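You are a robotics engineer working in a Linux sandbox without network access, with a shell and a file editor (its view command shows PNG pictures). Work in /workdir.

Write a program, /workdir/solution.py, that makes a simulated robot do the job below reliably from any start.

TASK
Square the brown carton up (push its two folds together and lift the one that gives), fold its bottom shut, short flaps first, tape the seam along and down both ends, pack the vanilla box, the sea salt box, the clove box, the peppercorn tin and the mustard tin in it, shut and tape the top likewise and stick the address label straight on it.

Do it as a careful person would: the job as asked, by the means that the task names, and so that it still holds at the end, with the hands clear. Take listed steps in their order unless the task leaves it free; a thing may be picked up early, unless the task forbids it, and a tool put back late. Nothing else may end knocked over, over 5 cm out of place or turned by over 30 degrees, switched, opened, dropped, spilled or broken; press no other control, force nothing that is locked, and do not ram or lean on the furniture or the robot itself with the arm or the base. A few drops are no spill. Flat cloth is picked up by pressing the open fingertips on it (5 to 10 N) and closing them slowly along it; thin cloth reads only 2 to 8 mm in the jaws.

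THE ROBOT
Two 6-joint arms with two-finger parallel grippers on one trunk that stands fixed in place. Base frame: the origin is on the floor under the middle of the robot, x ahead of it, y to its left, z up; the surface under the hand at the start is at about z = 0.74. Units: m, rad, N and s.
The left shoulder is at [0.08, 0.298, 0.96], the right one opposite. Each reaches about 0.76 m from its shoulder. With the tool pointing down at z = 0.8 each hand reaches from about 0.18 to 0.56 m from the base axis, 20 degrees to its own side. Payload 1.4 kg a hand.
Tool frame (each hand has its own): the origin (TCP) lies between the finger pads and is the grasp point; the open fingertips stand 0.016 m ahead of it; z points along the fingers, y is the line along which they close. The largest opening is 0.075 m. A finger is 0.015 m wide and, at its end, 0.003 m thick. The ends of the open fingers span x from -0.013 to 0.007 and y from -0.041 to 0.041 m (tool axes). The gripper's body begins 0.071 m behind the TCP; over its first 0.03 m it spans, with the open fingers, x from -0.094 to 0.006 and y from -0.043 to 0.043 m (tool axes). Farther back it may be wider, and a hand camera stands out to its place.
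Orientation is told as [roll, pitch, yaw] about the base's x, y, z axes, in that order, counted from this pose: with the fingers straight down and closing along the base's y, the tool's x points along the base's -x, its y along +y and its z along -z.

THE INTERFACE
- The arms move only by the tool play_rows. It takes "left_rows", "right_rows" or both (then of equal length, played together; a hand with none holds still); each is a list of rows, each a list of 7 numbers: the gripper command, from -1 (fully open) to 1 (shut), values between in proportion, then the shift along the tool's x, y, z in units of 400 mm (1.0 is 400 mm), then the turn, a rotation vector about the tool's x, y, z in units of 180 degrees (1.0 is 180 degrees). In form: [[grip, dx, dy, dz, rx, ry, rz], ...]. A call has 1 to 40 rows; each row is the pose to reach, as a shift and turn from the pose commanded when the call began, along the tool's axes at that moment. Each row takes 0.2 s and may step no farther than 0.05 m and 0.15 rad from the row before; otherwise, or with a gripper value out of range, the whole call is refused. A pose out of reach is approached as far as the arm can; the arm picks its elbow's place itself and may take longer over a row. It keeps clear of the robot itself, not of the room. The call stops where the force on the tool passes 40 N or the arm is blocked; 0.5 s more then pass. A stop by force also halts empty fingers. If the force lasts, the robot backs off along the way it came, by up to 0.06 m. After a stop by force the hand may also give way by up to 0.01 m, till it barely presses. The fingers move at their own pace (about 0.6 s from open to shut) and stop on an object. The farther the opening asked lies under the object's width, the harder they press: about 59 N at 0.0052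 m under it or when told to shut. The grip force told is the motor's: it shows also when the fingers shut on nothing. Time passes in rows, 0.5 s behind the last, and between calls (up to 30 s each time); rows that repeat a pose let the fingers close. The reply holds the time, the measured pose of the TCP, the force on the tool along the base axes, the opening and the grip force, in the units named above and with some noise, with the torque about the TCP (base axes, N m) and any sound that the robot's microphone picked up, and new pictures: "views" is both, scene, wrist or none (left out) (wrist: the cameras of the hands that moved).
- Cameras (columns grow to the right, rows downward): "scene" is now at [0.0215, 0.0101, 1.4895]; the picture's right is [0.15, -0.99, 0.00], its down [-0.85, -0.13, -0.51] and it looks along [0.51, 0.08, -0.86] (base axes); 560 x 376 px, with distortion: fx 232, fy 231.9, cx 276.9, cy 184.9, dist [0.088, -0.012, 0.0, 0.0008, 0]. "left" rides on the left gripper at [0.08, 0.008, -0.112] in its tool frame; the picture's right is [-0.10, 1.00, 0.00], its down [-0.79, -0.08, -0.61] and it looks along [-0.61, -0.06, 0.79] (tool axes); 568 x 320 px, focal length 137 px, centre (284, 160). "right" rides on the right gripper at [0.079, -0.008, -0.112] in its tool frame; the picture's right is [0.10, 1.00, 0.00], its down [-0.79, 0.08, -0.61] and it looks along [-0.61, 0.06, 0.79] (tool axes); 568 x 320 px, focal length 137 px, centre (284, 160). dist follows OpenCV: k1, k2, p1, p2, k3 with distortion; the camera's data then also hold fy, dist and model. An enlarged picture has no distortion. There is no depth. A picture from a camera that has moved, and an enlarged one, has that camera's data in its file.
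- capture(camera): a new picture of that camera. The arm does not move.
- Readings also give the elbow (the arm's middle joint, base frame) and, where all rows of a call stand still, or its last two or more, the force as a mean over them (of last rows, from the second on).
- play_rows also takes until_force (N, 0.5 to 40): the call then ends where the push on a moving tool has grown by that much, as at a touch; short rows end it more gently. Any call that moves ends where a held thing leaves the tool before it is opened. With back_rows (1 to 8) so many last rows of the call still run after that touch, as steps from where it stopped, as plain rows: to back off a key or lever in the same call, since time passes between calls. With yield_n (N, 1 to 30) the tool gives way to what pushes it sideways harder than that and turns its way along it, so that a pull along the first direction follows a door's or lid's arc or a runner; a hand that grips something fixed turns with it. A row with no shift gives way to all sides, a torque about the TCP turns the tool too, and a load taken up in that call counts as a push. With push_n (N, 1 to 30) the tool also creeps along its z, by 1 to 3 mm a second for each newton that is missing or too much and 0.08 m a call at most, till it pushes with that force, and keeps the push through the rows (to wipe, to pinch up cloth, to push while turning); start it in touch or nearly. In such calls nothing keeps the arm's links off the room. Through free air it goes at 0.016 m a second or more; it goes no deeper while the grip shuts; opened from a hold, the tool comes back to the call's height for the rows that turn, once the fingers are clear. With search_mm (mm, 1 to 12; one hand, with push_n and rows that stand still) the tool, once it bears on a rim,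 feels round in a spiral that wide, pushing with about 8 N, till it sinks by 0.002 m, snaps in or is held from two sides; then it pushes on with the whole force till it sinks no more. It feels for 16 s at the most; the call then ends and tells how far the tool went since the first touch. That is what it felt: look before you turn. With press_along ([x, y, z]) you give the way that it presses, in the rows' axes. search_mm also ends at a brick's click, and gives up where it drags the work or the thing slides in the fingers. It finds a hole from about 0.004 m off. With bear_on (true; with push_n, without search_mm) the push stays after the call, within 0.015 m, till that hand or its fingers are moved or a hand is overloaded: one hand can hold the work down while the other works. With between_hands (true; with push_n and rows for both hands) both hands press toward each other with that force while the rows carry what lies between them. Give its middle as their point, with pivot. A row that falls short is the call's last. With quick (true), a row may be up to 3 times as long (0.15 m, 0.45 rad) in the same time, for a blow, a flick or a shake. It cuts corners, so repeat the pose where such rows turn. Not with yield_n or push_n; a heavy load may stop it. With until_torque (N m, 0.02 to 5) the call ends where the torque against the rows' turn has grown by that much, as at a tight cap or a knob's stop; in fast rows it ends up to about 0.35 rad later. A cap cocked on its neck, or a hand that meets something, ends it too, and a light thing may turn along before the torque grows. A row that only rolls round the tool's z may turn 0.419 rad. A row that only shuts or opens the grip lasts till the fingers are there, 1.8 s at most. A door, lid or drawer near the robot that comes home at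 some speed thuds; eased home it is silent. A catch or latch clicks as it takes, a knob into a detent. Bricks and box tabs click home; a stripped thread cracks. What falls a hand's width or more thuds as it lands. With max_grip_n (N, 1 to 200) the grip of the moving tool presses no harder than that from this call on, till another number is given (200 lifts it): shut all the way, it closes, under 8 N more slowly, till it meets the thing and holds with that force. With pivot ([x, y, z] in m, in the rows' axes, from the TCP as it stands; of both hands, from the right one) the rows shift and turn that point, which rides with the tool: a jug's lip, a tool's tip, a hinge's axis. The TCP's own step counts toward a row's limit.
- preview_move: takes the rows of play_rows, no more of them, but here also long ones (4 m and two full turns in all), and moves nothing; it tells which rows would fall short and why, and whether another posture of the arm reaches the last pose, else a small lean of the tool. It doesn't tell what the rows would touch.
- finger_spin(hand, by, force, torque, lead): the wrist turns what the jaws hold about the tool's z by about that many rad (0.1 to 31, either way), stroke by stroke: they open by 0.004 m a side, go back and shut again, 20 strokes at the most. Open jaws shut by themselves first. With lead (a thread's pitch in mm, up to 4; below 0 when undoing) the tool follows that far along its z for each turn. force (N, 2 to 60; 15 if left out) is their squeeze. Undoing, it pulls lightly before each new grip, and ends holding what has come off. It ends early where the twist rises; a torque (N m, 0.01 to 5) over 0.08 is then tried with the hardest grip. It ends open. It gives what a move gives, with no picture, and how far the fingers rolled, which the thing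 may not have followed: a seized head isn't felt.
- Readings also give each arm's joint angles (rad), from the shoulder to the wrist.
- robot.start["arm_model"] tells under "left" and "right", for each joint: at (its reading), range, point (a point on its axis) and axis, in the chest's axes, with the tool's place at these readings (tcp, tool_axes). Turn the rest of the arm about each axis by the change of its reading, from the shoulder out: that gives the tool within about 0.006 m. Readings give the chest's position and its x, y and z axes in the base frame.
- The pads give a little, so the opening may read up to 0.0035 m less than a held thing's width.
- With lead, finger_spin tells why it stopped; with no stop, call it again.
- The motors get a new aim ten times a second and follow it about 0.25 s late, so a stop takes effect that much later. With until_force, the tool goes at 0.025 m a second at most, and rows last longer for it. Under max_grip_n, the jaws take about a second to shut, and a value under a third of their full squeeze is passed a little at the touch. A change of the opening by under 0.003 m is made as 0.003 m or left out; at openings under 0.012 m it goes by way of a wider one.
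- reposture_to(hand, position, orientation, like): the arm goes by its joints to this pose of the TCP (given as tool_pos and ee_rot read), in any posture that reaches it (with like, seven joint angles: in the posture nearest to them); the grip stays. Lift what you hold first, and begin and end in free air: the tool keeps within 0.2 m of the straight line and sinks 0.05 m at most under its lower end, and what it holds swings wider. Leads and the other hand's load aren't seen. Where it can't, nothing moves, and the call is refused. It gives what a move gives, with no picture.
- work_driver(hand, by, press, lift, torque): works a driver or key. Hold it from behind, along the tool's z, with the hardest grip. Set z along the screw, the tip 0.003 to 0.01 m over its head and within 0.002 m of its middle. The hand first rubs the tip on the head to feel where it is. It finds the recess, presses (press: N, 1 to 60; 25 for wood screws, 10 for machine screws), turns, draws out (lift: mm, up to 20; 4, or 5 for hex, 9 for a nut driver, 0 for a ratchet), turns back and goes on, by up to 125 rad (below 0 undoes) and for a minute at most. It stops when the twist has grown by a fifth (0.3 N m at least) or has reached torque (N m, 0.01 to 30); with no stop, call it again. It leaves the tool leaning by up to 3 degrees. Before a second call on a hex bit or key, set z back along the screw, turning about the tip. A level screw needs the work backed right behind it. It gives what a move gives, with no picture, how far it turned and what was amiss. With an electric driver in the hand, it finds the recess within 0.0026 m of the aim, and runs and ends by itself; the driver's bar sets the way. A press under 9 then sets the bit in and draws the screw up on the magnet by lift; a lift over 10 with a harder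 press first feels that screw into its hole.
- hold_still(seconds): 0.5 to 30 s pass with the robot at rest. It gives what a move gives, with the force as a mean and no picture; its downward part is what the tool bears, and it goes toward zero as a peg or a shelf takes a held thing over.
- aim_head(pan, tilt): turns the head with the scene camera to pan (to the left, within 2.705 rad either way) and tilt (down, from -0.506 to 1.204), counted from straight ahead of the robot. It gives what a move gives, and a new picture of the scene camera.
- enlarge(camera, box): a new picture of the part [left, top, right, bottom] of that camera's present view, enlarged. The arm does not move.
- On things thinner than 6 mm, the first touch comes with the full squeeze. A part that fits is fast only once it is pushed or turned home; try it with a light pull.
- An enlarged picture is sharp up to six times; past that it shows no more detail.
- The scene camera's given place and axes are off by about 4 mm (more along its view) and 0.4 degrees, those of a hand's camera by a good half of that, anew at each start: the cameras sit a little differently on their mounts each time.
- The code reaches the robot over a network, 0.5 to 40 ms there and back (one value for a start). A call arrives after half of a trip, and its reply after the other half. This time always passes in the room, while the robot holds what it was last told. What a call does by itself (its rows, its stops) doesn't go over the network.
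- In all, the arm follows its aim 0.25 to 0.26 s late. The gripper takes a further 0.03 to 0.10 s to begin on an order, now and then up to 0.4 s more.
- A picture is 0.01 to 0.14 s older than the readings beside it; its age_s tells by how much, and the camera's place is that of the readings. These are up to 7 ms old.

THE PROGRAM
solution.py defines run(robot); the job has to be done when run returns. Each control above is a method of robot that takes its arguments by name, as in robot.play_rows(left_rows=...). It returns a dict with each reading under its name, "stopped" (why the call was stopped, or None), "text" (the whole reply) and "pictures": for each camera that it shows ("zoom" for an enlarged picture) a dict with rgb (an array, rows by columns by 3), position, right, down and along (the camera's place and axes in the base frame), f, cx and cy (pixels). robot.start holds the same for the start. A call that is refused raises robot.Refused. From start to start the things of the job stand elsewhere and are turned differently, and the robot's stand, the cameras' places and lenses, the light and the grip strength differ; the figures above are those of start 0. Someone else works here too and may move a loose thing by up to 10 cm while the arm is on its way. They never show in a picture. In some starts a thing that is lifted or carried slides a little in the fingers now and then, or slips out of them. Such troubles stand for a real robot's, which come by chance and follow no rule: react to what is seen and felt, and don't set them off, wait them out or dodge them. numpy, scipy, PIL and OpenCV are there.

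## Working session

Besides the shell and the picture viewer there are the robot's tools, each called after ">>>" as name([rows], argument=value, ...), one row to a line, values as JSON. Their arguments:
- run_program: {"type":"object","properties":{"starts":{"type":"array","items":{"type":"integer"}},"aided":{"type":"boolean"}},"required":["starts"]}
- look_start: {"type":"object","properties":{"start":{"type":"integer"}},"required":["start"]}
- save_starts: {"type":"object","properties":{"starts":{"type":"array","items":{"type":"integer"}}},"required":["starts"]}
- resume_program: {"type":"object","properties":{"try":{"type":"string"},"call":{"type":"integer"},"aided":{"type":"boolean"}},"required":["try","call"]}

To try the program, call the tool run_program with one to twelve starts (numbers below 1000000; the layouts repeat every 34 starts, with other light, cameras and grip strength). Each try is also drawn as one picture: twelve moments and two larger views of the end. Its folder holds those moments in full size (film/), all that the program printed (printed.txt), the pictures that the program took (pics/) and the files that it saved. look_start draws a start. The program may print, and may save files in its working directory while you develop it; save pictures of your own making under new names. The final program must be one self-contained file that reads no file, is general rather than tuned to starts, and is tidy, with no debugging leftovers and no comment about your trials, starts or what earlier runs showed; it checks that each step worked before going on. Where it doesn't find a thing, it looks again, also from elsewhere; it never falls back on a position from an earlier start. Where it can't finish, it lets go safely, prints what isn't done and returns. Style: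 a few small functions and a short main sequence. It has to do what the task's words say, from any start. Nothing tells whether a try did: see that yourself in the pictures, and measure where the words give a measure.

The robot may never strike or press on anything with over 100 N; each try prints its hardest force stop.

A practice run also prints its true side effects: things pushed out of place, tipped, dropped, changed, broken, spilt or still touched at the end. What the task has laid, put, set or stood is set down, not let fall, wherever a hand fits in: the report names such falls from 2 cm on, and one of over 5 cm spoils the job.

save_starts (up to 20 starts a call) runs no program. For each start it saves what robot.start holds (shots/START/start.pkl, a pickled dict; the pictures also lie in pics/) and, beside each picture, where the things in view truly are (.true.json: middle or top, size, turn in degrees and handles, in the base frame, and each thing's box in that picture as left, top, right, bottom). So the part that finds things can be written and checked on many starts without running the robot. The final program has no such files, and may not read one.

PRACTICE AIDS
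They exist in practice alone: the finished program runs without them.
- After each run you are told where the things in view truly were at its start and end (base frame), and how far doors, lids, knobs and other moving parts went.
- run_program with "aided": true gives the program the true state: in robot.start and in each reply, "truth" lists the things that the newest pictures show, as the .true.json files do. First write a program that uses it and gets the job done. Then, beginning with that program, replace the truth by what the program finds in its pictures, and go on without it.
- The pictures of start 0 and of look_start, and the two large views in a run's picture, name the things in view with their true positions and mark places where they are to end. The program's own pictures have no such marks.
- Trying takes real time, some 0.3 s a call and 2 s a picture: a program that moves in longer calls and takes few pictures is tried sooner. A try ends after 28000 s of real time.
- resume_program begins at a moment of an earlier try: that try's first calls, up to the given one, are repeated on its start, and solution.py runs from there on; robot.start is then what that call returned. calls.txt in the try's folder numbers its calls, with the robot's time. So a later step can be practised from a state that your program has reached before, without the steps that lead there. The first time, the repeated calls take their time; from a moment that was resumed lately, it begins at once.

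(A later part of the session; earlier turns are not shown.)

```bash
cd /workdir; cat src/e_bench.py src/f_survey.py src/g_items.py
```

```text
# ---------------------------------------------------------------- the robot at its bench

DECK = [prism(TRUNK[0])]


class Bench(Body):
    """The robot with its cameras, and what it knows of the table."""

    def __init__(self, robot):
        super().__init__(robot)
        self.carton, self.items, self.gun, self.label, self.leaflet = Carton(), items(), tape_gun(), label_on_feeder(), leaflet()
        self.errors = {camera: np.zeros(6) for camera in ('scene', 'left', 'right')}
        self.eyes = {h.side: View(robot.start['pictures'][h.side]).carried(h.told(h.q), (np.zeros(3), np.eye(3))) for h in self.hands}
        self.scene, self.cast, self.packed, self.held = None, 1.0, [], {}
        self.low, self.high = vec(0.19, -0.8), vec(0.9, 0.8)
        self.site = self.slant = self.gun_home = self.gun_rest = None

    def things(self, *but):
        return [t for t in (self.leaflet, self.carton, self.gun, self.label, *self.items) if t.place is not None and t not in but]

    def boxes(self, *but):
        """The table and what is on it, as obstacles."""
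        return [upright(0.6, 0, (1.2, 2, 0.1), TABLE - 0.104)] + [box for thing in self.things(*but) for box in thing.boxes()]

    def inside(self, points):
        """How far points lie inside the edges of the table."""
        return np.minimum(points[..., :2] - self.low, self.high - points[..., :2]).min(-1)

    def travel(self, hand, point, boxes=None, speed=0.25):
        """Bring a hand through free air to a waypoint."""
        target, margin = (point['q'], 0) if 'q' in point else hand.solve(point['p'], point['R'])
        if margin < -0.01:
            raise Failed('the %s hand cannot reach %s' % (hand.side, point['p'].round(3)))
        opening = point.get('opening', hand.opening)
        boxes = (self.boxes() if boxes is None else boxes) + arm_boxes(self.hands[hand is self.left]) + TRUNK
        for last in (False, True):
            path = route(hand, target, boxes, max(opening, hand.opening))
            try:
                return self.move({hand: [way(q=q, opening=opening, push=np.zeros(3)) for q in path]}, speed)
            except Stopped:
                if last or len(hand.load):
                    raise

    def approach(self, points, boxes=None):
        """Bring hands to waypoints, one after the other, and exactly there."""
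        for hand, point in points.items():
            self.travel(hand, point, boxes)
        self.settle(*points)

    def park(self, *hands, wide=False):
        """Take hands to their own sides, out of the view of the carton or, if wide, of the whole table."""
        for hand in hands or self.hands:
            hand.tip = np.zeros(3)
            place = vec(0.25, 0.45 * hand.sign, 1.1) if wide else vec(0.32, 0.31 * hand.sign, 1.04)
            if np.linalg.norm(hand.pose(hand.goal)[0] - place) > 0.02:
                self.travel(hand, way(place, attitude(hand.sign * (30 if wide else -15), 45)))

    def unhidden(self, view):
        """A view without what the robot itself hides."""
        for hand in self.hands:
            centres, radii = arm_spheres(hand, hand.q, hand.width)
            apart = np.linalg.norm(centres - view.place, axis=1) > radii + 0.06
            apart[len(radii) - 8 - len(hand.load):-8] = False
            view = view.behind(centres[apart], radii[apart] + 0.006)
        return view.without(DECK)

    def zoom(self, points):
        """An enlarged scene picture that holds these points."""
        pixels, size = self.scene.moved(self.errors['scene']).project(points.reshape(-1, 3)), vec(*self.scene.free.shape[::-1])
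        low, high = np.nanmin(pixels, 0), np.nanmax(pixels, 0)
        half = size * np.clip(((high - low) / size).max(), 1 / 6, 1) / 2
        middle = np.clip((low + high) / 2, half, size - half)
        reply = self.robot.enlarge(camera='scene', box=np.concatenate([middle - half, middle + half]).round().astype(int).tolist())
        return self.unhidden(View(reply['pictures']['zoom'], self.cast).moved(self.errors['scene']))

    def close_up(self, thing, margin=0.04):
        """An enlarged scene picture of a thing alone."""
        corners = np.vstack([solid.reshape(-1, 3) for solid in thing.outline()])
        return self.alone(self.zoom(corners[:, None] + margin * grid((-1, 1), (-1, 1), [0])), thing)

    def glance(self, hand):
        """A picture from a hand's camera."""
        view = View(self.robot.capture(camera=hand.side)['pictures'][hand.side], self.cast)
        return self.unhidden(view.carried(hand.told(hand.q), forward(hand.base, hand.q)[:2]).moved(self.errors[hand.side]))

    def alone(self, view, thing):
        """A view without the other things."""
        return view.without([solid for other in self.things(thing, *self.packed) for solid in other.outline()], 1)

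    def views(self, side):
        """Views of the table: its half on one side, the other half, all of it, and what the hands see."""
        self.park(*[hand for hand in self.hands if not hand.push.any() and not len(hand.load)], wide=True)
        for xs, ys in [((0.2, 0.78), (-0.17, 0.62)), ((0.22, 0.85), (-0.68, -0.02))][::side] + [((0.18, 0.95), (-0.7, 0.7))]:
            yield self.zoom(grid(xs, ys, [0.76]))
        for hand in self.hands[::side]:
            if not hand.push.any() and not len(hand.load):
                self.travel(hand, way(vec(0.42, 0.28 * hand.sign, 1.04), attitude(0, 50)))
                view = self.glance(hand)
                self.park(hand, wide=True)
                yield view

    def seek(self, things, side):
        """Look over the table for some things, beginning on one side (1 is left), till each is found."""
        sure = {thing: 0.0 for thing in things}
        for count, view in enumerate(self.views(side)):
            for thing in things:
                place, quality = thing.find(self.alone(view, thing), self.low, self.high) if sure[thing] < 0.55 else (None, 0)
                if quality > max(sure[thing], thing.least):
                    thing.place, sure[thing] = place, quality
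            if min(sure.values()) > (0 if count else 0.55):
                return
        raise Lost('cannot find the ' + ' and the '.join(thing.name for thing in things if not sure[thing]))

    def sight(self, hand, thing):
        """Place a thing exactly with a hand's camera, and tell whether it is where it was thought to be."""
        view = self.alone(self.glance(hand), thing)
        place, met = thing.fit(view, thing.image(view, thing.place), thing.place)
        there = met > 0.4 and np.linalg.norm(place[:2] - thing.place[:2]) < 0.02
        if there:
            thing.place = place
        return there

    def measure_carton(self, view, shear, flaps):
        """Fit the carton to a view, with its shear and high flaps free by so many degrees; gives it and how well it fits."""
        carton, stiff = self.carton, 0.01 if self.carton.shear > 170 else 2.5
        shaped = lambda n: carton.but(place=n[:3], shear=n[3], low=n[4:8], high=n[8:])
        model = lambda n: [(view, shaped(n).solids())]
        guess = np.concatenate([carton.place, [carton.shear], carton.low, carton.high])
        spread = np.concatenate([(0.02, 0.02, 10, shear), np.where(carton.low > 60, 0.01, stiff), np.full(4, flaps)])
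        rough, _ = match(model, [carton.image(view, carton.place)], guess, spread, (0.03, 0.025, 0.02, 0.012, 0.008))
        numbers, met = match(model, [np.sqrt(np.maximum(warmth(view), 0.01))], guess, spread, (0.005, 0.004, 0.004), rough)
        return shaped(numbers), met[0]

    def see_carton(self, shear=1.5, flaps=4.0):
        """Look where the carton is and how it is bent."""
        carton = self.carton
        measured, met = self.measure_carton(self.close_up(carton), shear, flaps)
        if met < 0.45:
            carton.yaws = carton.place[2] + np.arange(-48, 49, 6)
            self.seek([carton], 1)
            measured, met = self.measure_carton(self.close_up(carton), shear, flaps)
        if met < 0.3:
            raise Failed('the carton does not look as it should')
        carton.place, carton.shear, carton.high = measured.place, measured.shear, measured.high
        return carton


# ---------------------------------------------------------------- getting to know the table and the arms

ARM_ERRORS = np.concatenate([np.full(3, 0.006), np.full(3, 0.4 * DEG), np.full(3, 1.9 * DEG), np.full(3, 0.0023), np.full(3, 0.23 * DEG)])
SCENE_ERRORS = vec(0.003, 0.003, 0.006, 0.4 * DEG, 0.4 * DEG, 0.4 * DEG)


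def survey(bench):
    """Find the table and all that is on it."""
    bench.park(bench.right, bench.left, wide=True)
    picture = bench.robot.aim_head(pan=0.0, tilt=1.0)['pictures']['scene']
    bench.cast = colour_cast(View(picture))
    bench.scene = bench.unhidden(View(picture, bench.cast))
    bench.low, bench.high = table_corners(bench.scene)
    place, quality = bench.leaflet.find(bench.scene, vec(0.5, -0.5), vec(0.95, 0.5))
    bench.leaflet.place = place if quality > bench.leaflet.least else None
    bench.carton.place, quality = bench.carton.find(bench.alone(bench.scene, bench.carton), bench.low, bench.high)
    if quality < 0.5:
        bench.seek([bench.carton], 1)
    face_slots(bench.carton, bench.close_up(bench.carton))
    bench.seek([bench.gun, bench.label], -1)
    bench.seek(bench.items[::-1], 1)


def face_slots(carton, view):
    """Turn the model of the flat carton round if the slots of its upper layer show at the other end."""
    def darkness(y):
        points = np.array([[carton.at(x, y + dy, -0.068) for dy in np.linspace(-0.014, 0.014, 15)] for x in (-0.11, -0.09, -0.07, 0.07, 0.09, 0.11)])
        across = view.sample(view.rgb[..., 0], view.project(points)) + 0.02
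        return np.median(1 - across.min(1) / np.minimum(across[:, 0], across[:, -1]))

    if darkness(-0.105) > darkness(-0.045) + 0.1:
        carton.place = vec(*carton.at(0, -WIDTH, 0)[:2], wrap(carton.place[2] + 180))


def viewpoints(bench, hand, chance):
    """Six very different postures in which a hand's camera sees the whole flat carton from near by."""
    corners = np.array([bench.carton.at(x, y, -0.072) for x, y in grid((-0.126, 0.126), (-0.255, 0.105))])
    q = chance.uniform(vec(-0.4, -0.6, *LOW[2:] + 0.1), vec(1.1, 1.2, *HIGH[2:] - 0.1), (40000, 6)) * vec(-hand.sign, 1, 1, 1, 1, 1)
    p, R = forward(hand.base, q)[:2]
    eye = bench.eyes[hand.side]
    pixels, away = eye.project((corners - p[:, None]) @ R) - eye.middle, p + R @ eye.place - corners.mean(0)
    good = (np.abs(pixels - vec(0, -52)) < vec(260, 93)).all((1, 2)) & (away[:, 2] > 0.17) & (R[:, 2, 2] < -0.4)
    q = q[good][np.argsort(np.linalg.norm(away[good] * vec(1, 1, 0.5), axis=1))[:200]]
    q = q[clearance(hand, q, OPEN, bench.boxes() + [upright(0.6, 0, (1, 2, 0.08), TABLE)]) > 0.04]
    if len(q) < 6:
        raise Failed('the %s hand cannot get a view of the carton' % hand.side)
    chosen = q[:1]
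    for _ in range(5):
        chosen = np.vstack([chosen, q[np.linalg.norm(q[:, None] - chosen, axis=-1).min(1).argmax()]])
    return chosen[np.argsort(chosen[:, 5])]


def calibrate(bench, chance):
    """Find how far joints and cameras are off their readings, by making many views of the table agree."""
    halves = bench.views(1)
    shots = [(None, None, view) for view in (next(halves), next(halves), bench.close_up(bench.carton))]
    for hand in bench.hands:
        for q in viewpoints(bench, hand, chance):
            bench.travel(hand, way(q=q), speed=0.3)
            shots.append((hand, hand.q, bench.glance(hand)))
        bench.park(hand, wide=True)

    def views(numbers):
        for hand, q, view in shots:
            errors = numbers[6:21] if hand is bench.left else numbers[21:36]
            yield view.moved(numbers[:6]) if hand is None else view.carried(hand.told(q), forward(hand.seat + errors[:3], q + errors[3:9])[:2]).moved(errors[9:])

    def model(numbers):
        solids = [thing.solids(place) for thing, place in zip(used, numbers[36:].reshape(-1, 3))]
        return [(view, parts) for view in views(numbers) for parts in solids]

    things = bench.things(bench.leaflet)
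    numbers = guess = np.concatenate([np.zeros(36)] + [thing.place for thing in things])
    spread = np.concatenate([SCENE_ERRORS, ARM_ERRORS, ARM_ERRORS] + [(0.02, 0.02, 5)] * len(things))
    for used, reaches in ((things[:1], (0.04, 0.025, 0.016, 0.01)), (things, (0.012, 0.008, 0.006, 0.004, 0.004))):
        images = [warmth(view) if thing is bench.carton else thing.image(view, thing.place) for _, _, view in shots for thing in used]
        numbers, met = match(model, images, guess, spread, reaches, numbers)
        numbers[39:].reshape(-1, 3)[:, :2] += (numbers - guess)[36:38] * (len(used) == 1)
    if np.median(met[3 * len(things)::len(things)].reshape(2, -1), 1).min() < 0.5:
        raise Failed('the views of the carton do not agree')
    bench.errors['scene'] = numbers[:6]
    for hand, errors in zip(bench.hands, numbers[6:36].reshape(2, -1)):
        hand.correct(errors[:3], errors[3:9])
        bench.errors[hand.side] = errors[9:]
    for thing, place in zip(things, numbers[36:].reshape(-1, 3)):
        thing.place = place
    bench.gun_home = bench.gun.place


# ---------------------------------------------------------------- the goods

class Grip:
    """How a hand holds one of the goods: the tool's axes and place in the frame of that thing."""

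    def __init__(self, hand, thing, side, lean):
        self.hand, self.thing, self.side, self.width = hand, thing, side, thing.size[1 - side // 90]
        self.axes, self.place = attitude(side, lean), max(thing.size[2] - 0.008, 0.023) * Z
        self.opening = min(OPEN, self.width + 0.03)

    def best(self, places, axes, opening, boxes, cost):
        """Of some paths of the tool, the best one: its score and its waypoints."""
        self.hand.tip = np.zeros(3)
        axes = np.broadcast_to(axes, places.shape + (3,))
        score = rate(self.hand, places, axes, opening, boxes) - cost
        return score.max(), [way(p, R) for p, R in zip(places[score.argmax()], axes[score.argmax()])]

    def taking(self, boxes, slack=(0,)):
        """The way down to the thing; the jaws may meet it askew by the angles in slack."""
        thing = self.thing
        g = grid(range(0, 360, 15) if thing.round else (0, 180), [0] if thing.round else slack, slack)
        axes = rz(thing.place[2] + g[:, 0] + g[:, 1]) @ turn(rz(self.side) @ X, g[:, 2] * DEG) @ self.axes
        down = thing.at(*self.place) + 0.01 * np.abs(np.sin(g[:, 2:] * DEG)) * Z
        cost = ((g[:, 1:] / 16) ** 2).sum(1) + 50 * max(0, self.width - 0.054)
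        return self.best(np.stack([down + 0.03 * Z - 0.04 * axes[..., 2], down], 1), axes[:, None], self.opening, boxes, cost)

    def setting(self, spots, worth, boxes, toward):
        """The way down to one of some spots on the table, if possible with the thing's length toward a point."""
        g = grid(range(len(spots)), range(0, 360, 20))
        spots, worth, frames = spots[g[:, 0].astype(int)], worth[g[:, 0].astype(int)], rz(g[:, 1])
        askew = wrap(g[:, 1] - np.arctan2(*(spots - toward).T[1::-1]) / DEG, 180) * (not self.thing.round)
        down = spots + frames @ self.place
        return self.best(np.stack([down + 0.05 * Z, down], 1), (frames @ self.axes)[:, None], self.width + 0.02, boxes, (askew / 50) ** 2 - worth)

    def stowing(self, carton, boxes):
        """The way down into the carton and along its floor to the thing's slot, and a first step back."""
        thing, height = self.thing, vec(1, 0.7, 0.4, 0.15, 0.02, 0, 0.15)
        g = grid((-100, -90, -80, 80, 90, 100) if thing.round else (-90, 90), (-12, -6, 0, 6, 12), range(-18, 19, 6), (0, 15, 30))
        frames = carton.frame()[1] @ rx(g[:, 1]) @ ry(g[:, 2]) @ rz(g[:, 0])
        floor = np.array([carton.at(*xy, 0.006 - HEIGHT / 2) for xy in [thing.entry] * 5 + [thing.slot] * 2])
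        middles = floor + ((np.abs(frames[:, 2]) @ thing.size / 2)[:, None] + 0.19 * height)[..., None] * Z
        frames = turn(unit(np.cross(floor[0] - self.hand.base, Z)), g[:, 3:] * height ** 2 * DEG) @ frames[:, None]
        places = middles + frames @ (self.place - thing.size[2] / 2 * Z)
        boxes = [box for box in boxes if box[2] > TABLE + 0.012]
        return self.best(places, frames @ self.axes, self.width + 0.008, boxes, ((g[:, 1:3] / 25) ** 2).sum(1) + g[:, 3] / 200)

    def frame(self, p, R):
        """Where the thing is when the tool is at a pose."""
        return p - R @ self.axes.T @ self.place, R @ self.axes.T

    def holds(self):
        return abs(self.hand.width - self.width) < 0.007


def pick(bench, grip, points):
    """Take one of the goods, after a last look at where it stands."""
    hand, thing, before = grip.hand, grip.thing, grip.thing.place
    bench.approach({hand: dict(points[0], opening=grip.opening)})
    if not bench.sight(hand, thing):
        raise Failed('the %s is not where it was' % thing.name)
    shift, twist = vec(*(thing.place - before)[:2], 0), rz((thing.place - before)[2] * (not thing.round))
    above, down = (way(point['p'] + shift, twist @ point['R']) for point in points)
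    bench.move({hand: [above, down]}, 0.08)
    if hand.lag() < 0.014:
        bench.move({hand: way(opening=SHUT, rows=5)})
    if not grip.holds() or hand.opening:
        bench.move({hand: [way(opening=grip.opening, rows=3), above]}, 0.1)
        raise Failed('the hand did not get the %s' % thing.name)
    corners = grid(*[(-0.5, 0, 0.5)] * 3) * thing.size + thing.size[2] / 2 * Z
    hand.load = np.column_stack([(corners - grip.place) @ grip.axes, np.full(27, 0.002)])
    bench.held[hand] = grip
    bench.move({hand: way(down['p'] + 0.05 * Z)}, 0.1)


def lay(bench, grip, points, opening, back):
    """Set what a hand holds down along some waypoints, let go and draw back."""
    hand = grip.hand
    bench.move({hand: points[:-1] + [dict(points[-1], push=-1.5 * Z)]}, 0.07)
    if not grip.holds():
        raise Failed('the %s slipped from the hand' % grip.thing.name)
    origin, R = grip.frame(*hand.pose())
    grip.thing.place = vec(*origin[:2], np.arctan2(R[1, 0], R[0, 0]) / DEG)
    hand.load = np.zeros((0, 4))
    del bench.held[hand]
    bench.move({hand: [way(opening=opening, push=np.zeros(3), rows=4)] + back}, 0.12)


def free_spots(bench, hand, thing, zone):
    """Places on the table for a thing, clear of the others and handy for packing, and what each is worth."""
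    spots = grid(np.arange(0.22, 0.7, 0.02), np.arange(-0.2, 0.7, 0.02), [TABLE])
    radius = 0.006 + 0.42 * np.linalg.norm(thing.size[:2])
    apart = lambda boxes: np.min([distance(spots + 0.005 * Z, box) for box in boxes], 0) - radius
    room, reach = apart(bench.boxes(thing)[1:]), np.linalg.norm((spots - bench.left.base)[:, :2], axis=1)
    worth = 30 * np.minimum(room, 0.045) - 60 * np.clip(0.02 - apart(zone), 0, 0.1) - 15 * np.maximum(np.abs(reach - 0.34) - 0.08, 0) - 1.35
    good = (room > 0.012) & (bench.inside(spots) > radius + 0.01) & (np.linalg.norm((spots - hand.base)[:, :2], axis=1) < 0.68)
    best = np.flatnonzero(good)[np.argsort(-worth[good])[:60:3]]
    return spots[best], worth[best]


def shift(bench, thing, zone):
    """Move one of the goods to a better place on the table, out of a zone."""
    boxes, plans = bench.boxes(thing), []
    for hand in bench.hands:
        spots, worth = free_spots(bench, hand, thing, zone)
        for side, lean in grid((0, 90) if 0.055 < thing.size[0] < 0.07 else [0], range(0, 71, 10)).astype(int):
            grip = Grip(hand, thing, side, lean)
            score, taking = grip.taking(boxes, range(-30, 31, 10))
            if score > -9 and len(spots):
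                more, setting = grip.setting(spots, worth, boxes, bench.left.base)
                plans.append((score + more - lean / 100, grip, taking, setting))
    score, grip, taking, setting = max(plans, key=lambda plan: plan[0], default=(-99,) * 4)
    if score < -20:
        raise Failed('no hand can move the ' + thing.name)
    bench.park(bench.hands[grip.hand is bench.left], wide=True)
    pick(bench, grip, taking)
    bench.approach({grip.hand: setting[0]}, boxes)
    lay(bench, grip, setting, grip.width + 0.02, setting[:1])


def plan_packing(bench, thing, carton):
    """The best grip that takes a thing from the table into a carton: its score, the grip and the way to the thing."""
    boxes, plans = bench.boxes(thing, bench.carton) + carton.boxes(), [(-99, None, None)]
    for lean in range(-20, 51, 10):
        grip = Grip(bench.left, thing, 0, lean)
        score, taking = grip.taking(boxes)
        if score > 0:
            plans.append((min(score, 2) + grip.stowing(carton, carton.boxes())[0], grip, taking))
    return max(plans, key=lambda plan: plan[0])


def make_room(bench, zone):
    """Move the goods that stand in a zone, or where they could not be packed from."""
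    ready = bench.carton.but(place=bench.site, shear=90.0, standing=True, low=np.full(4, 90.0), high=vec(0, -30, 0, -30))
    for thing in sorted(bench.items, key=lambda thing: -thing.place[1]):
        for _ in range(2):
            near = min(distance(thing.solids()[0], box).min() for box in zone) < 0.005
            if near or plan_packing(bench, thing, ready)[0] < 2.0:
                insist(bench, shift, thing, zone)


def in_fingers(bench, grip):
    """Correct a grip by how the thing shows between the fingers."""
    def slid(numbers):
        other = copy.copy(grip)
        other.axes, other.place = grip.axes @ ry(numbers[2]), grip.place + grip.axes @ vec(numbers[0], 0, numbers[1])
        return other

    def model(numbers):
        origin, R = slid(numbers).frame(*grip.hand.pose())
        return [(view, [origin + form(box) @ R.T for form, box in grip.thing.parts])]

    view = bench.glance(grip.hand)
    image = view.closed(grip.thing.colour(view).astype(np.float32), grip.hand.pose()[0], 0.008)
    numbers, met = match(model, [image], np.zeros(3), vec(0.006, 0.004, 6), (0.014, 0.01, 0.006, 0.004, 0.004))
    return slid(numbers) if met[0] > 0.5 else grip


def pack(bench, thing):
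    """Put one of the goods into the open carton."""
    if thing in bench.packed:
        return
    bench.park()
    carton = bench.see_carton()
    score, grip, taking = plan_packing(bench, thing, carton)
    if score < 0.5:
        shift(bench, thing, [site_zone(bench)])
        score, grip, taking = plan_packing(bench, thing, carton)
    if grip is None:
        raise Failed('no grip takes the %s into the carton' % thing.name)
    boxes = bench.boxes(thing)
    pick(bench, grip, taking)
    bench.approach({grip.hand: grip.stowing(carton, boxes)[1][0]}, boxes)
    grip = in_fingers(bench, grip)
    points = grip.stowing(carton, boxes)[1]
    lay(bench, grip, points[:-1], grip.width + 0.008, [points[-1]] + points[2::-1])
    bench.packed.append(thing)
```

```bash
cd /workdir; cat src/h_carton.py src/i_flaps.py
```

```text
# ---------------------------------------------------------------- moving and squaring the carton

FINGERTIP = vec(0.004, 0, 0.016)
AT_FOLD = {'left': (vec(0.004, -0.003, 0.016), rx(-33) @ attitude(0, 15), SHUT), 'right': (vec(0.004, 0.0075, 0.016), rx(38) @ attitude(0, 15), 0.009)}
FLAT_RIM = np.vstack([grid(np.linspace(-0.126, 0.126, 13), (-0.255, 0.105), [0]), grid((-0.126, 0.126), np.linspace(-0.255, 0.105, 19), [0])])


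def fixtures(bench):
    """What has to stay where it is, as obstacles."""
    return bench.boxes(bench.carton, *bench.items)


def choose_site(bench):
    """Choose where the carton is worked on, in easy reach and clear of the feeder, the leaflet and the table's edge."""
    spots = grid(np.arange(0.39, 0.47, 0.005), np.arange(-0.02, 0.13, 0.005), [0.8])
    room = np.min([distance(spots, box) for box in fixtures(bench)[1:]], 0)
    score = np.minimum(room - 0.24, 0) + np.minimum(bench.inside(spots) - 0.11, 0) - 0.3 * np.linalg.norm(spots[:, :2] - (0.425, 0), axis=1)
    bench.site = vec(*spots[score.argmax(), :2], 0)


def site_zone(bench):
    return upright(bench.site[0] + 0.015, bench.site[1], (0.36, 0.4, 0.1), TABLE)


def fold(angle):
    """Where the right fold is when the carton has opened by an angle, from the middle of the wall that it lies on."""
    return vec(0, -LENGTH / 2 - WIDTH * np.cos(angle * DEG), 0.002 + WIDTH * np.sin(angle * DEG))


def flat_room(bench, places):
    """The gap that the flat carton leaves to the fixtures at some places."""
    rims = (places * vec(1, 1, 0) + (TABLE + 0.005) * Z)[..., None, :] + FLAT_RIM @ np.swapaxes(rz(places[..., 2]), -1, -2)
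    return np.min([distance(rims, box).min(-1) for box in fixtures(bench)[1:]], 0)


def rate_squaring(bench, places):
    """How good some places of the flat carton are for squaring it; under zero they will not do."""
    origins, frames = places * vec(1, 1, 0) + TABLE * Z, rz(places[:, 2])
    scores = [100 * flat_room(bench, places), 100 * bench.inside(origins + frames @ fold(0)) - 3, 100 * bench.inside(origins) - 7]
    for hand, path in zip(bench.hands, ([vec(0, 0.117, 0.002)], [fold(2) - 0.012 * Y, fold(45), fold(90), fold(135)])):
        hand.tip, axes, opening = AT_FOLD[hand.side]
        tips = origins[:, None] + np.array(path) @ np.swapaxes(frames, 1, 2)
        scores.append(rate(hand, tips, (frames @ axes)[:, None], opening, fixtures(bench)[1:]) - 2.0)
    return np.min(scores, 0)


def slide_path(start, via, goal):
    """Places of the flat carton on the way from start by via to goal; its middle moves in straight lines."""
    middle = lambda place, sign: place + sign * apply(rz(place[..., 2]), WIDTH / 2 * Y)
    t = np.linspace(0, 1, 7)[:, None]
    a, b, c = (middle(place, -1)[..., None, :] for place in np.broadcast_arrays(start, via, goal))
    return middle(np.concatenate([a + t * (b - a), b + t[1:] * (c - b)], -2), 1)


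def plan_slide(bench):
    """The way of the flat carton to a place where it can be squared, as a list of places."""
    start = bench.carton.place
    places = np.vstack([start, grid(np.arange(0.36, 0.51, 0.02), np.arange(-0.04, 0.25, 0.02), range(-30, 31, 10))])
    effort = np.linalg.norm((places - start) * vec(1, 1, 0.002), axis=1) + np.linalg.norm((places - bench.site) * vec(1, 1, 0.003), axis=1)
    goal = places[(np.minimum(rate_squaring(bench, places), 1.2) - 3 * effort).argmax()]
    detours = grid(np.arange(-0.09, 0.1, 0.03), np.arange(-0.09, 0.1, 0.03), vec(-0.4, 0, 0.4) * (goal - start)[2])
    paths = slide_path(start, slide_path(start, start, goal)[9] + detours, goal)
    room = np.minimum(flat_room(bench, paths), np.minimum(0.012, flat_room(bench, start) + np.linspace(0, 0.04, 13)))
    support = bench.inside(paths - apply(rz(paths[..., 2]), WIDTH / 2 * Y)).min(1)
    return paths[(room.sum(1) + np.minimum(support - 0.07, 0) - 0.05 * np.linalg.norm(detours * vec(1, 1, 0.001), axis=1)).argmax()]


def squaring_zone(bench):
    """Where the flat carton and the hands will pass, as boxes."""
    path = plan_slide(bench)
    flat = lambda place, y, size: block(vec(*place[:2], TABLE) + rz(place[2]) @ (y * Y), rz(place[2]), size)
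    return [flat(place, -0.075, (0.27, 0.38, 0.1)) for place in path[1:]] + [flat(path[-1], 0.06, (0.28, 0.24, 0.1)), site_zone(bench)]


def slide(bench, path):
    """Slide the flat carton along some places with a fingertip of each hand."""
    middles = path * vec(1, 1, 0) - apply(rz(path[:, 2]), WIDTH / 2 * Y) + (TABLE + 0.008) * Z
    turns, back = rz(path[:, 2] - path[:, 2].mean()), np.clip(0.43 - middles[:, 0].mean(), -0.03, 0.03)
    routes = {}
    for hand in bench.hands:
        hand.tip = FINGERTIP
        points = [way(p, attitude(-45 * hand.sign, 30), push=-6 * Z) for p in middles + turns @ vec(back, 0.095 * hand.sign, 0)]
        beside = upright(0.45, middles[:, 1].mean() - 0.15 * hand.sign, (1, 0.33, 0.6), TABLE)
        routes[hand] = suited(hand, points, SHUT, bench.boxes(bench.carton)[1:] + [beside], range(-45, 46, 15), range(-20, 31, 10))
    bench.approach({hand: way(route[0]['p'] + 0.04 * Z, route[0]['R'], opening=SHUT) for hand, route in routes.items()})
    bench.move({hand: [way(route[0]['p']), dict(route[0], rows=3)] for hand, route in routes.items()}, 0.06)
    bench.track({hand: route[1:] + route[-1:] for hand, route in routes.items()}, 6.0, np.diag([1.0, 1, 0]))
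    bench.move({hand: [way(hand.pose()[0], push=np.zeros(3)), way(hand.pose()[0] + 0.06 * Z)] for hand in routes}, 0.08)


def lay_out(bench):
    """Bring the flat carton to where both hands get at its folds."""
    for _ in range(8):
        bench.park()
        carton = bench.see_carton(0.5, 0.01)
        path = plan_slide(bench)
        if np.linalg.norm((path[-1] - carton.place) * vec(1, 1, 0.002)) < 0.03 and rate_squaring(bench, carton.place[None])[0] > 0:
            return
        within = (np.abs(path - carton.place) < vec(0.15, 0.15, 36)).all(1)
        path = path[:max(2, within.cumprod().sum())]
        slide(bench, path[np.unique(np.linspace(0, len(path) - 1, 5).round().astype(int))])
        carton.place = path[min(len(path) - 1, 12)]
    raise Failed('the flat carton does not slide into place')


def square_up(bench, forces):
    """Push the folds together and lift the right one, then bend the carton well past square, so that it springs back to it."""
    left, right = bench.hands
    bench.park()
    if bench.see_carton(25, 0.01 if bench.carton.shear > 170 else 3).shear > 170:
        bench.carton.shear = 178.0
        lay_out(bench)
    carton, start, force = bench.carton, 180 - bench.carton.shear, next(forces)
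    F, on = carton.frame()[1], lambda point: carton.at(*point - (BOARD + WIDTH / 2) * Z)
    ends = {left: on(vec(0, LENGTH / 2, 0.002)), right: on(fold(start))}
    outside = {hand: ends[hand] + F @ vec(0.004, 0.013 * hand.sign, 0) for hand in ends}
    for hand in ends:
        hand.tip = AT_FOLD[hand.side][0]
    bench.approach({hand: way(outside[hand] + 0.025 * Z, F @ AT_FOLD[hand.side][1], opening=AT_FOLD[hand.side][2]) for hand in ends})
    bench.move({hand: way(outside[hand], push=-1.5 * Z * (hand is left or start < 8)) for hand in ends}, 0.05)
    sunk = {hand: (hand.pose()[0] - outside[hand])[2] * Z for hand in ends}
    bench.move({hand: way(ends[hand] + sunk[hand], push=F @ vec(0, -3 * hand.sign, -1.5)) for hand in ends}, 0.03)

    def bend(angles, forces):
        chords = [unit(ends[left] - on(fold(angle))) * force for angle, force in zip(angles, forces)]
        bench.move({right: [way(on(fold(angle)) + sunk[right], push=chord + 0.5 * Z) for angle, chord in zip(angles, chords)],
                    left: [way(push=-chord * vec(1, 1, 0) - 2 * Z) for chord in chords]}, 0.05)
        return np.linalg.norm(left.pose()[0] - right.pose()[0]) - np.linalg.norm(ends[left] - on(fold(angles[-1])))

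    if start < 12:
        slack = bend([2], [8])
        bend([8, 8, 11, 13, 15, 17, 20, 24], [8, force, force, force, force, force - 3, 7, 5])
        if abs(bend(range(28, 45, 4), [4] * 5) - slack) > 0.013:
            bend([30, 20, 10, 3], [3] * 4)
            raise Failed('the folds did not give')
    angles = np.arange(np.clip(start, 44, 86) + 4, 93, 4)
    bend(angles, np.full(len(angles), 3.5))
    bench.move({left: [way(push=np.zeros(3)), way(ends[left] + F @ vec(0, 0.04, 0.03)), way(ends[left] + F @ vec(0, 0.13, 0.13))]})
    press = lambda angle, force: way(on(fold(angle)), push=force * F @ vec(0, 0.2 - np.cos(angle * DEG), -np.sin(angle * DEG)))
    bench.move({right: [press(angle, 4) for angle in range(96, 137, 4)]})
    bench.wait(30)
    bench.move({right: [press(angle, 1) for angle in range(130, 105, -4)]})
    bench.move({right: [way(on(fold(100) + 0.012 * Z), push=np.zeros(3)), way(on(fold(90) + vec(0, -0.07, 0.04)))]}, 0.05)
    carton.shear = 88.0
    bench.park()
    if abs(bench.see_carton(25).shear - 90) > 8:
        raise Failed('the carton does not stay square')


def roll_over(bench, before):
    """Take the carton between both hands by its ends, turn its near side up and set it down at the site."""
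    bench.park()
    carton = bench.see_carton()
    low, high = (carton.low, carton.high) if carton.standing else (np.where(carton.high > 60, 90.0, 0.0), np.zeros(4))
    after = carton.but(place=bench.site, standing=not carton.standing, low=low, high=high, shear=90.0 if carton.low.max() + carton.high.max() > 60 else carton.shear)
    (start, F), end = carton.frame(), after.frame()[0]
    t = np.linspace(0, 1, 7)
    middles = np.array([start] * 2 + [vec(*(start + k * (end - start))[:2], 0.905) for k in t] + [end] * 2)
    frames = np.array([F] * 2 + list(rz((1 - t) * carton.place[2]) @ ry(90 * t)) + [ry(90)] * 2)
    routes = {}
    for hand in bench.hands:
        hand.tip = vec(0.005, 0, 0.016)
        places = middles + apply(frames, [vec(-0.018, hand.sign * (0.1085 + gap), 0.018) for gap in [0.025] + [0] * 9 + [0.025]])
        g = grid(range(10, 81, 10), range(25, 66, 10))
        axes = frames @ (ry(-g[:, 0]) @ attitude(-90 * hand.sign, 90 - g[:, 1]))[:, None]
        score = rate(hand, np.broadcast_to(places, axes.shape[:-1]), axes, 0.04, bench.boxes(carton)) - ((g - (35, 40)) ** 2).sum(1) / 900
        routes[hand] = [way(p, R, push=-7 * hand.sign * frame @ Y) for p, R, frame in zip(places, axes[score.argmax()], frames)]
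    bench.approach({hand: dict(route[0], opening=0.04) for hand, route in routes.items()})
    bench.move({hand: [way(route[1]['p']), dict(route[1], rows=3)] for hand, route in routes.items()}, 0.05)
    if abs(np.linalg.norm(bench.left.pose()[0] - bench.right.pose()[0]) - 0.217) > 0.018:
        raise Failed('the hands did not get the carton between them')
    bench.move({hand: route[2:-2] for hand, route in routes.items()}, 0.1)
    vars(carton).update(vars(after))
    bench.move({hand: [route[-2], way(push=route[-2]['push'] - Z, rows=2), way(push=np.zeros(3)), way(route[-1]['p'])] for hand, route in routes.items()}, 0.05)


def spin(bench, goal, sides):
    """Turn the standing carton on the table between two fingertips, at its long sides or at its ends."""
    carton, routes = bench.carton, {}
    start, above = carton.place, 0.02 if carton.low.min() < 60 else 0.03
    for hand in bench.hands:
        hand.tip, points = FINGERTIP, []
        for t, gap in [(0, 0.025), *[(t, 0) for t in np.linspace(0, 1, 7)], (1, 0.025)]:
            place = start + t * (goal - start)
            (middle, F), yaw = carton.frame(place), place[2]
            out = hand.sign * F @ (X if sides else Y)
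            if hand is bench.left:
                axes = attitude(-92 if sides else 0.9 * yaw - 90, 58)
            else:
                axes = attitude(yaw + 5, 58) if sides else attitude(80 + 0.14 * yaw, 62, 0.35 * yaw)
            points.append(way(middle + out * ((WIDTH if sides else LENGTH) / 2 + BOARD + gap) + above * Z, axes, push=-5 * out))
        routes[hand] = suited(hand, points, SHUT, bench.boxes(carton), range(-20, 21, 10), range(-18, 13, 6))
    bench.approach({hand: dict(route[0], opening=SHUT) for hand, route in routes.items()})
    bench.move({hand: [way(route[1]['p']), dict(route[1], rows=3)] for hand, route in routes.items()}, 0.05)
    bench.move({hand: route[2:-1] for hand, route in routes.items()}, 0.08)
    carton.place = goal + vec(0, 0, (start - goal)[2] * (0 if sides else 0.2))
    bench.move({hand: [way(push=np.zeros(3)), way(route[-1]['p'])] for hand, route in routes.items()}, 0.05)


def steer(bench, goal):
    """Bring the standing carton to a place, and see it there."""
    for _ in range(6):
        bench.park()
        now = bench.see_carton().place
        if (np.abs(now - goal) < vec(0.018, 0.018, 6)).all():
            return bench.carton
        sides = now[2] > (33 if goal[2] > 45 else 50)
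        yaw = max(goal[2], 38) if sides else min(1.15 * goal[2] - 0.15 * now[2], 52)
        part = np.clip((yaw - now[2]) / (goal[2] - now[2]), 0, 1) if abs(goal[2] - now[2]) > 15 else 1
        spin(bench, vec(*(now + part * (goal - now))[:2], yaw), sides)
    raise Failed('the carton does not turn into place')


# ---------------------------------------------------------------- the flaps

FAR, LEFT, NEAR, RIGHT = range(4)


def short_wall(hand):
    return LEFT if hand.sign > 0 else RIGHT


def flap_angle(carton, wall, point):
    """How far a high flap is bent in if a point lies on its outer face."""
    hinge, inward = carton.flap(wall, 0, 0.003, 0)
    return wrap(np.arctan2((point - hinge) @ inward, (point - hinge)[2]) / DEG - 60) + 60


def fold_short_flaps(bench, depth, seconds):
    """Bend both short flaps well past level and hold them there, so that they spring back to about level."""
    carton, routes = steer(bench, bench.site), {}
    F = carton.frame()[1]
    for hand in bench.hands:
        hand.tip, wall, points = vec(0, 0, 0.016), short_wall(hand), []
        first = min(carton.high[wall], 70)
        for angle, off in [(first, 0.025), *[(angle, 0.004) for angle in np.linspace(first, depth, 20)]]:
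            place, inward = carton.flap(wall, angle, off, 0.058)
            lean = np.interp(angle, [0, 90, 130, 150], [45, 40, 32, 27])
            points.append(way(place, F @ attitude(-90 * hand.sign, lean), push=inward * np.clip(angle / 35, 0, 3.5)))
        routes[hand] = suited(hand, points, 0.03, fixtures(bench), (-10, 0, 10), (0, 5))
    bench.approach({hand: dict(route[0], opening=0.03) for hand, route in routes.items()})
    bench.move({hand: route[1:-2] for hand, route in routes.items()}, 0.08)
    bench.track({hand: route[-2:] + route[-1:] for hand, route in routes.items()}, 3.0)
    bent = min(flap_angle(carton, short_wall(hand), hand.pose()[0]) for hand in routes)
    bench.wait(seconds)
    bench.move({hand: [way(point['p'], point['R'], push=np.zeros(3)) for point in route[:8:-2]] + [way(carton.at(0, 0.07 * hand.sign, 0.15))]
                for hand, route in routes.items()}, 0.1)
    carton.high[[LEFT, RIGHT]] = 0.63 * bent - 4
    if bent < depth - 20:
        raise Failed('the short flaps did not go in')


def spread_short_flaps(bench):
    """Bend the short flaps outward, to let the hand in."""
    carton, routes = steer(bench, bench.site), {}
    for hand in bench.hands:
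        hand.tip, wall = vec(0, 0, 0.016), short_wall(hand)
        inside, axes = carton.flap(wall, carton.high[wall], -0.028)[0], carton.frame()[1] @ attitude(0, 25)
        points = [way(inside + 0.035 * Z, axes), way(inside, axes)]
        for angle in np.linspace(carton.high[wall], -62, 9):
            place, inward = carton.flap(wall, angle, -0.006)
            points.append(way(place, axes, push=inward * np.clip(angle / 15, -3, 0)))
        routes[hand] = suited(hand, points, SHUT, fixtures(bench), range(-30, 31, 15), (-10, 0, 10))
    bench.approach({hand: dict(route[0], opening=SHUT) for hand, route in routes.items()})
    bench.move({hand: route[1:] for hand, route in routes.items()}, 0.06)
    bench.wait(10)
    bench.move({hand: [way(point['p'], push=np.zeros(3)) for point in route[:2:-1] + route[:1]] for hand, route in routes.items()}, 0.1)
    carton.high[[LEFT, RIGHT]] = -32
    bench.park()
    if bench.see_carton(flaps=12).high[[LEFT, RIGHT]].max() > -15:
        raise Failed('the short flaps did not stay spread')


def long_flap_route(bench, hand, along):
    """Waypoints on which a hand folds its long flap: one in front of it, then one every 8.5 degrees from 5 to 90."""
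    carton, points = bench.carton, []
    hand.tip, wall = FINGERTIP, FAR if hand is bench.left else NEAR
    for i, angle in enumerate([min(carton.high[wall], 0), *np.linspace(5, 90, 11)]):
        off = 0.03 if i == 0 else np.interp(angle, [0, 45, 90], [0.008, 0.004, 0.002]) if wall == FAR else 0.003
        place, inward = carton.flap(wall, angle, off, np.interp(angle, [0, 30, 90], [0.062, 0.064, 0.056]), along)
        axes = attitude(-87, 59) if wall == FAR else carton.frame()[1] @ attitude(0, np.interp(angle, [10, 55], [48, 60]))
        points.append(way(place, axes, push=np.clip(angle / 4, 0, 5) * inward * vec(1, 1, min(1, angle / 60))))
    opening = SHUT if wall == FAR else OPEN
    points = suited(hand, points, opening, fixtures(bench), range(-12, 13, 6) if wall == FAR else [0], range(-10, 11, 5))
    return [dict(point, opening=opening) for point in points]


def fold_together(bench, routes):
    """Fold both long flaps at once, which does not push the carton sideways."""
    bench.approach({hand: route[0] for hand, route in routes.items()})
    bench.track({hand: route[1:] for hand, route in routes.items()}, give_up=0.03)


def fold_in_turn(bench, routes):
    """Fold the long flaps while the right hand keeps the short ones down till the far flap covers them."""
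    (left, right), carton = bench.hands, bench.carton
    over = lambda x, z, **more: way(carton.at(x, 0, 0.05 + z), carton.frame()[1] @ attitude(0, 25), **more)
    plug = suited(right, [over(-0.02, 0.06), over(-0.02, 0.022), over(-0.04, 0.018), over(-0.04, -0.012, push=-4 * Z),
                          over(-0.04, 0.012, push=np.zeros(3)), over(-0.035, 0.04), over(-0.035, 0.1)], OPEN, fixtures(bench), leans=(0, 5, 10, 15))
    bench.approach({right: dict(plug[0], opening=OPEN), left: routes[left][0]})
    bench.move({right: plug[1:4]}, 0.05)
    bench.track({left: routes[left][1:7]}, give_up=0.03)
    bench.move({right: plug[4:]}, 0.08)
    bench.move({right: [way(carton.at(-0.11, 0, 0.16), routes[right][0]['R']), routes[right][0]]}, 0.12)
    bench.settle(right)
    bench.move({right: routes[right][1:4]}, 0.08)
    bench.track({left: routes[left][7:]}, give_up=0.03)
    bench.track({right: routes[right][4:]}, give_up=0.03)


def fold_long_flaps(bench, ways):
    """Fold both long flaps over the short ones, and hold them till their creases have set."""
    carton, fold_them = steer(bench, bench.slant), next(ways)
    routes = {hand: long_flap_route(bench, hand, 0.088 * (fold_them is fold_in_turn and hand is bench.left)) for hand in bench.hands[::-1]}
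    try:
        fold_them(bench, routes)
        bench.move({hand: way(push=-6.5 * Z) for hand in routes})
        if max(hand.pose()[0][2] for hand in routes) > carton.at(0, 0, HEIGHT / 2 + 0.016)[2]:
            raise Failed('the long flaps did not close')
        bench.wait(30)
        carton.high[[FAR, NEAR]] = 54
    finally:
        bench.move({hand: [way(hand.pose()[0], push=np.zeros(3))] + [way(point['p']) for point in route[-2:5:-2] if point['p'][2] > hand.pose()[0][2]]
                    + [way(carton.at(0.07 * hand.sign, 0, 0.15))] for hand, route in routes.items()}, 0.1)
```

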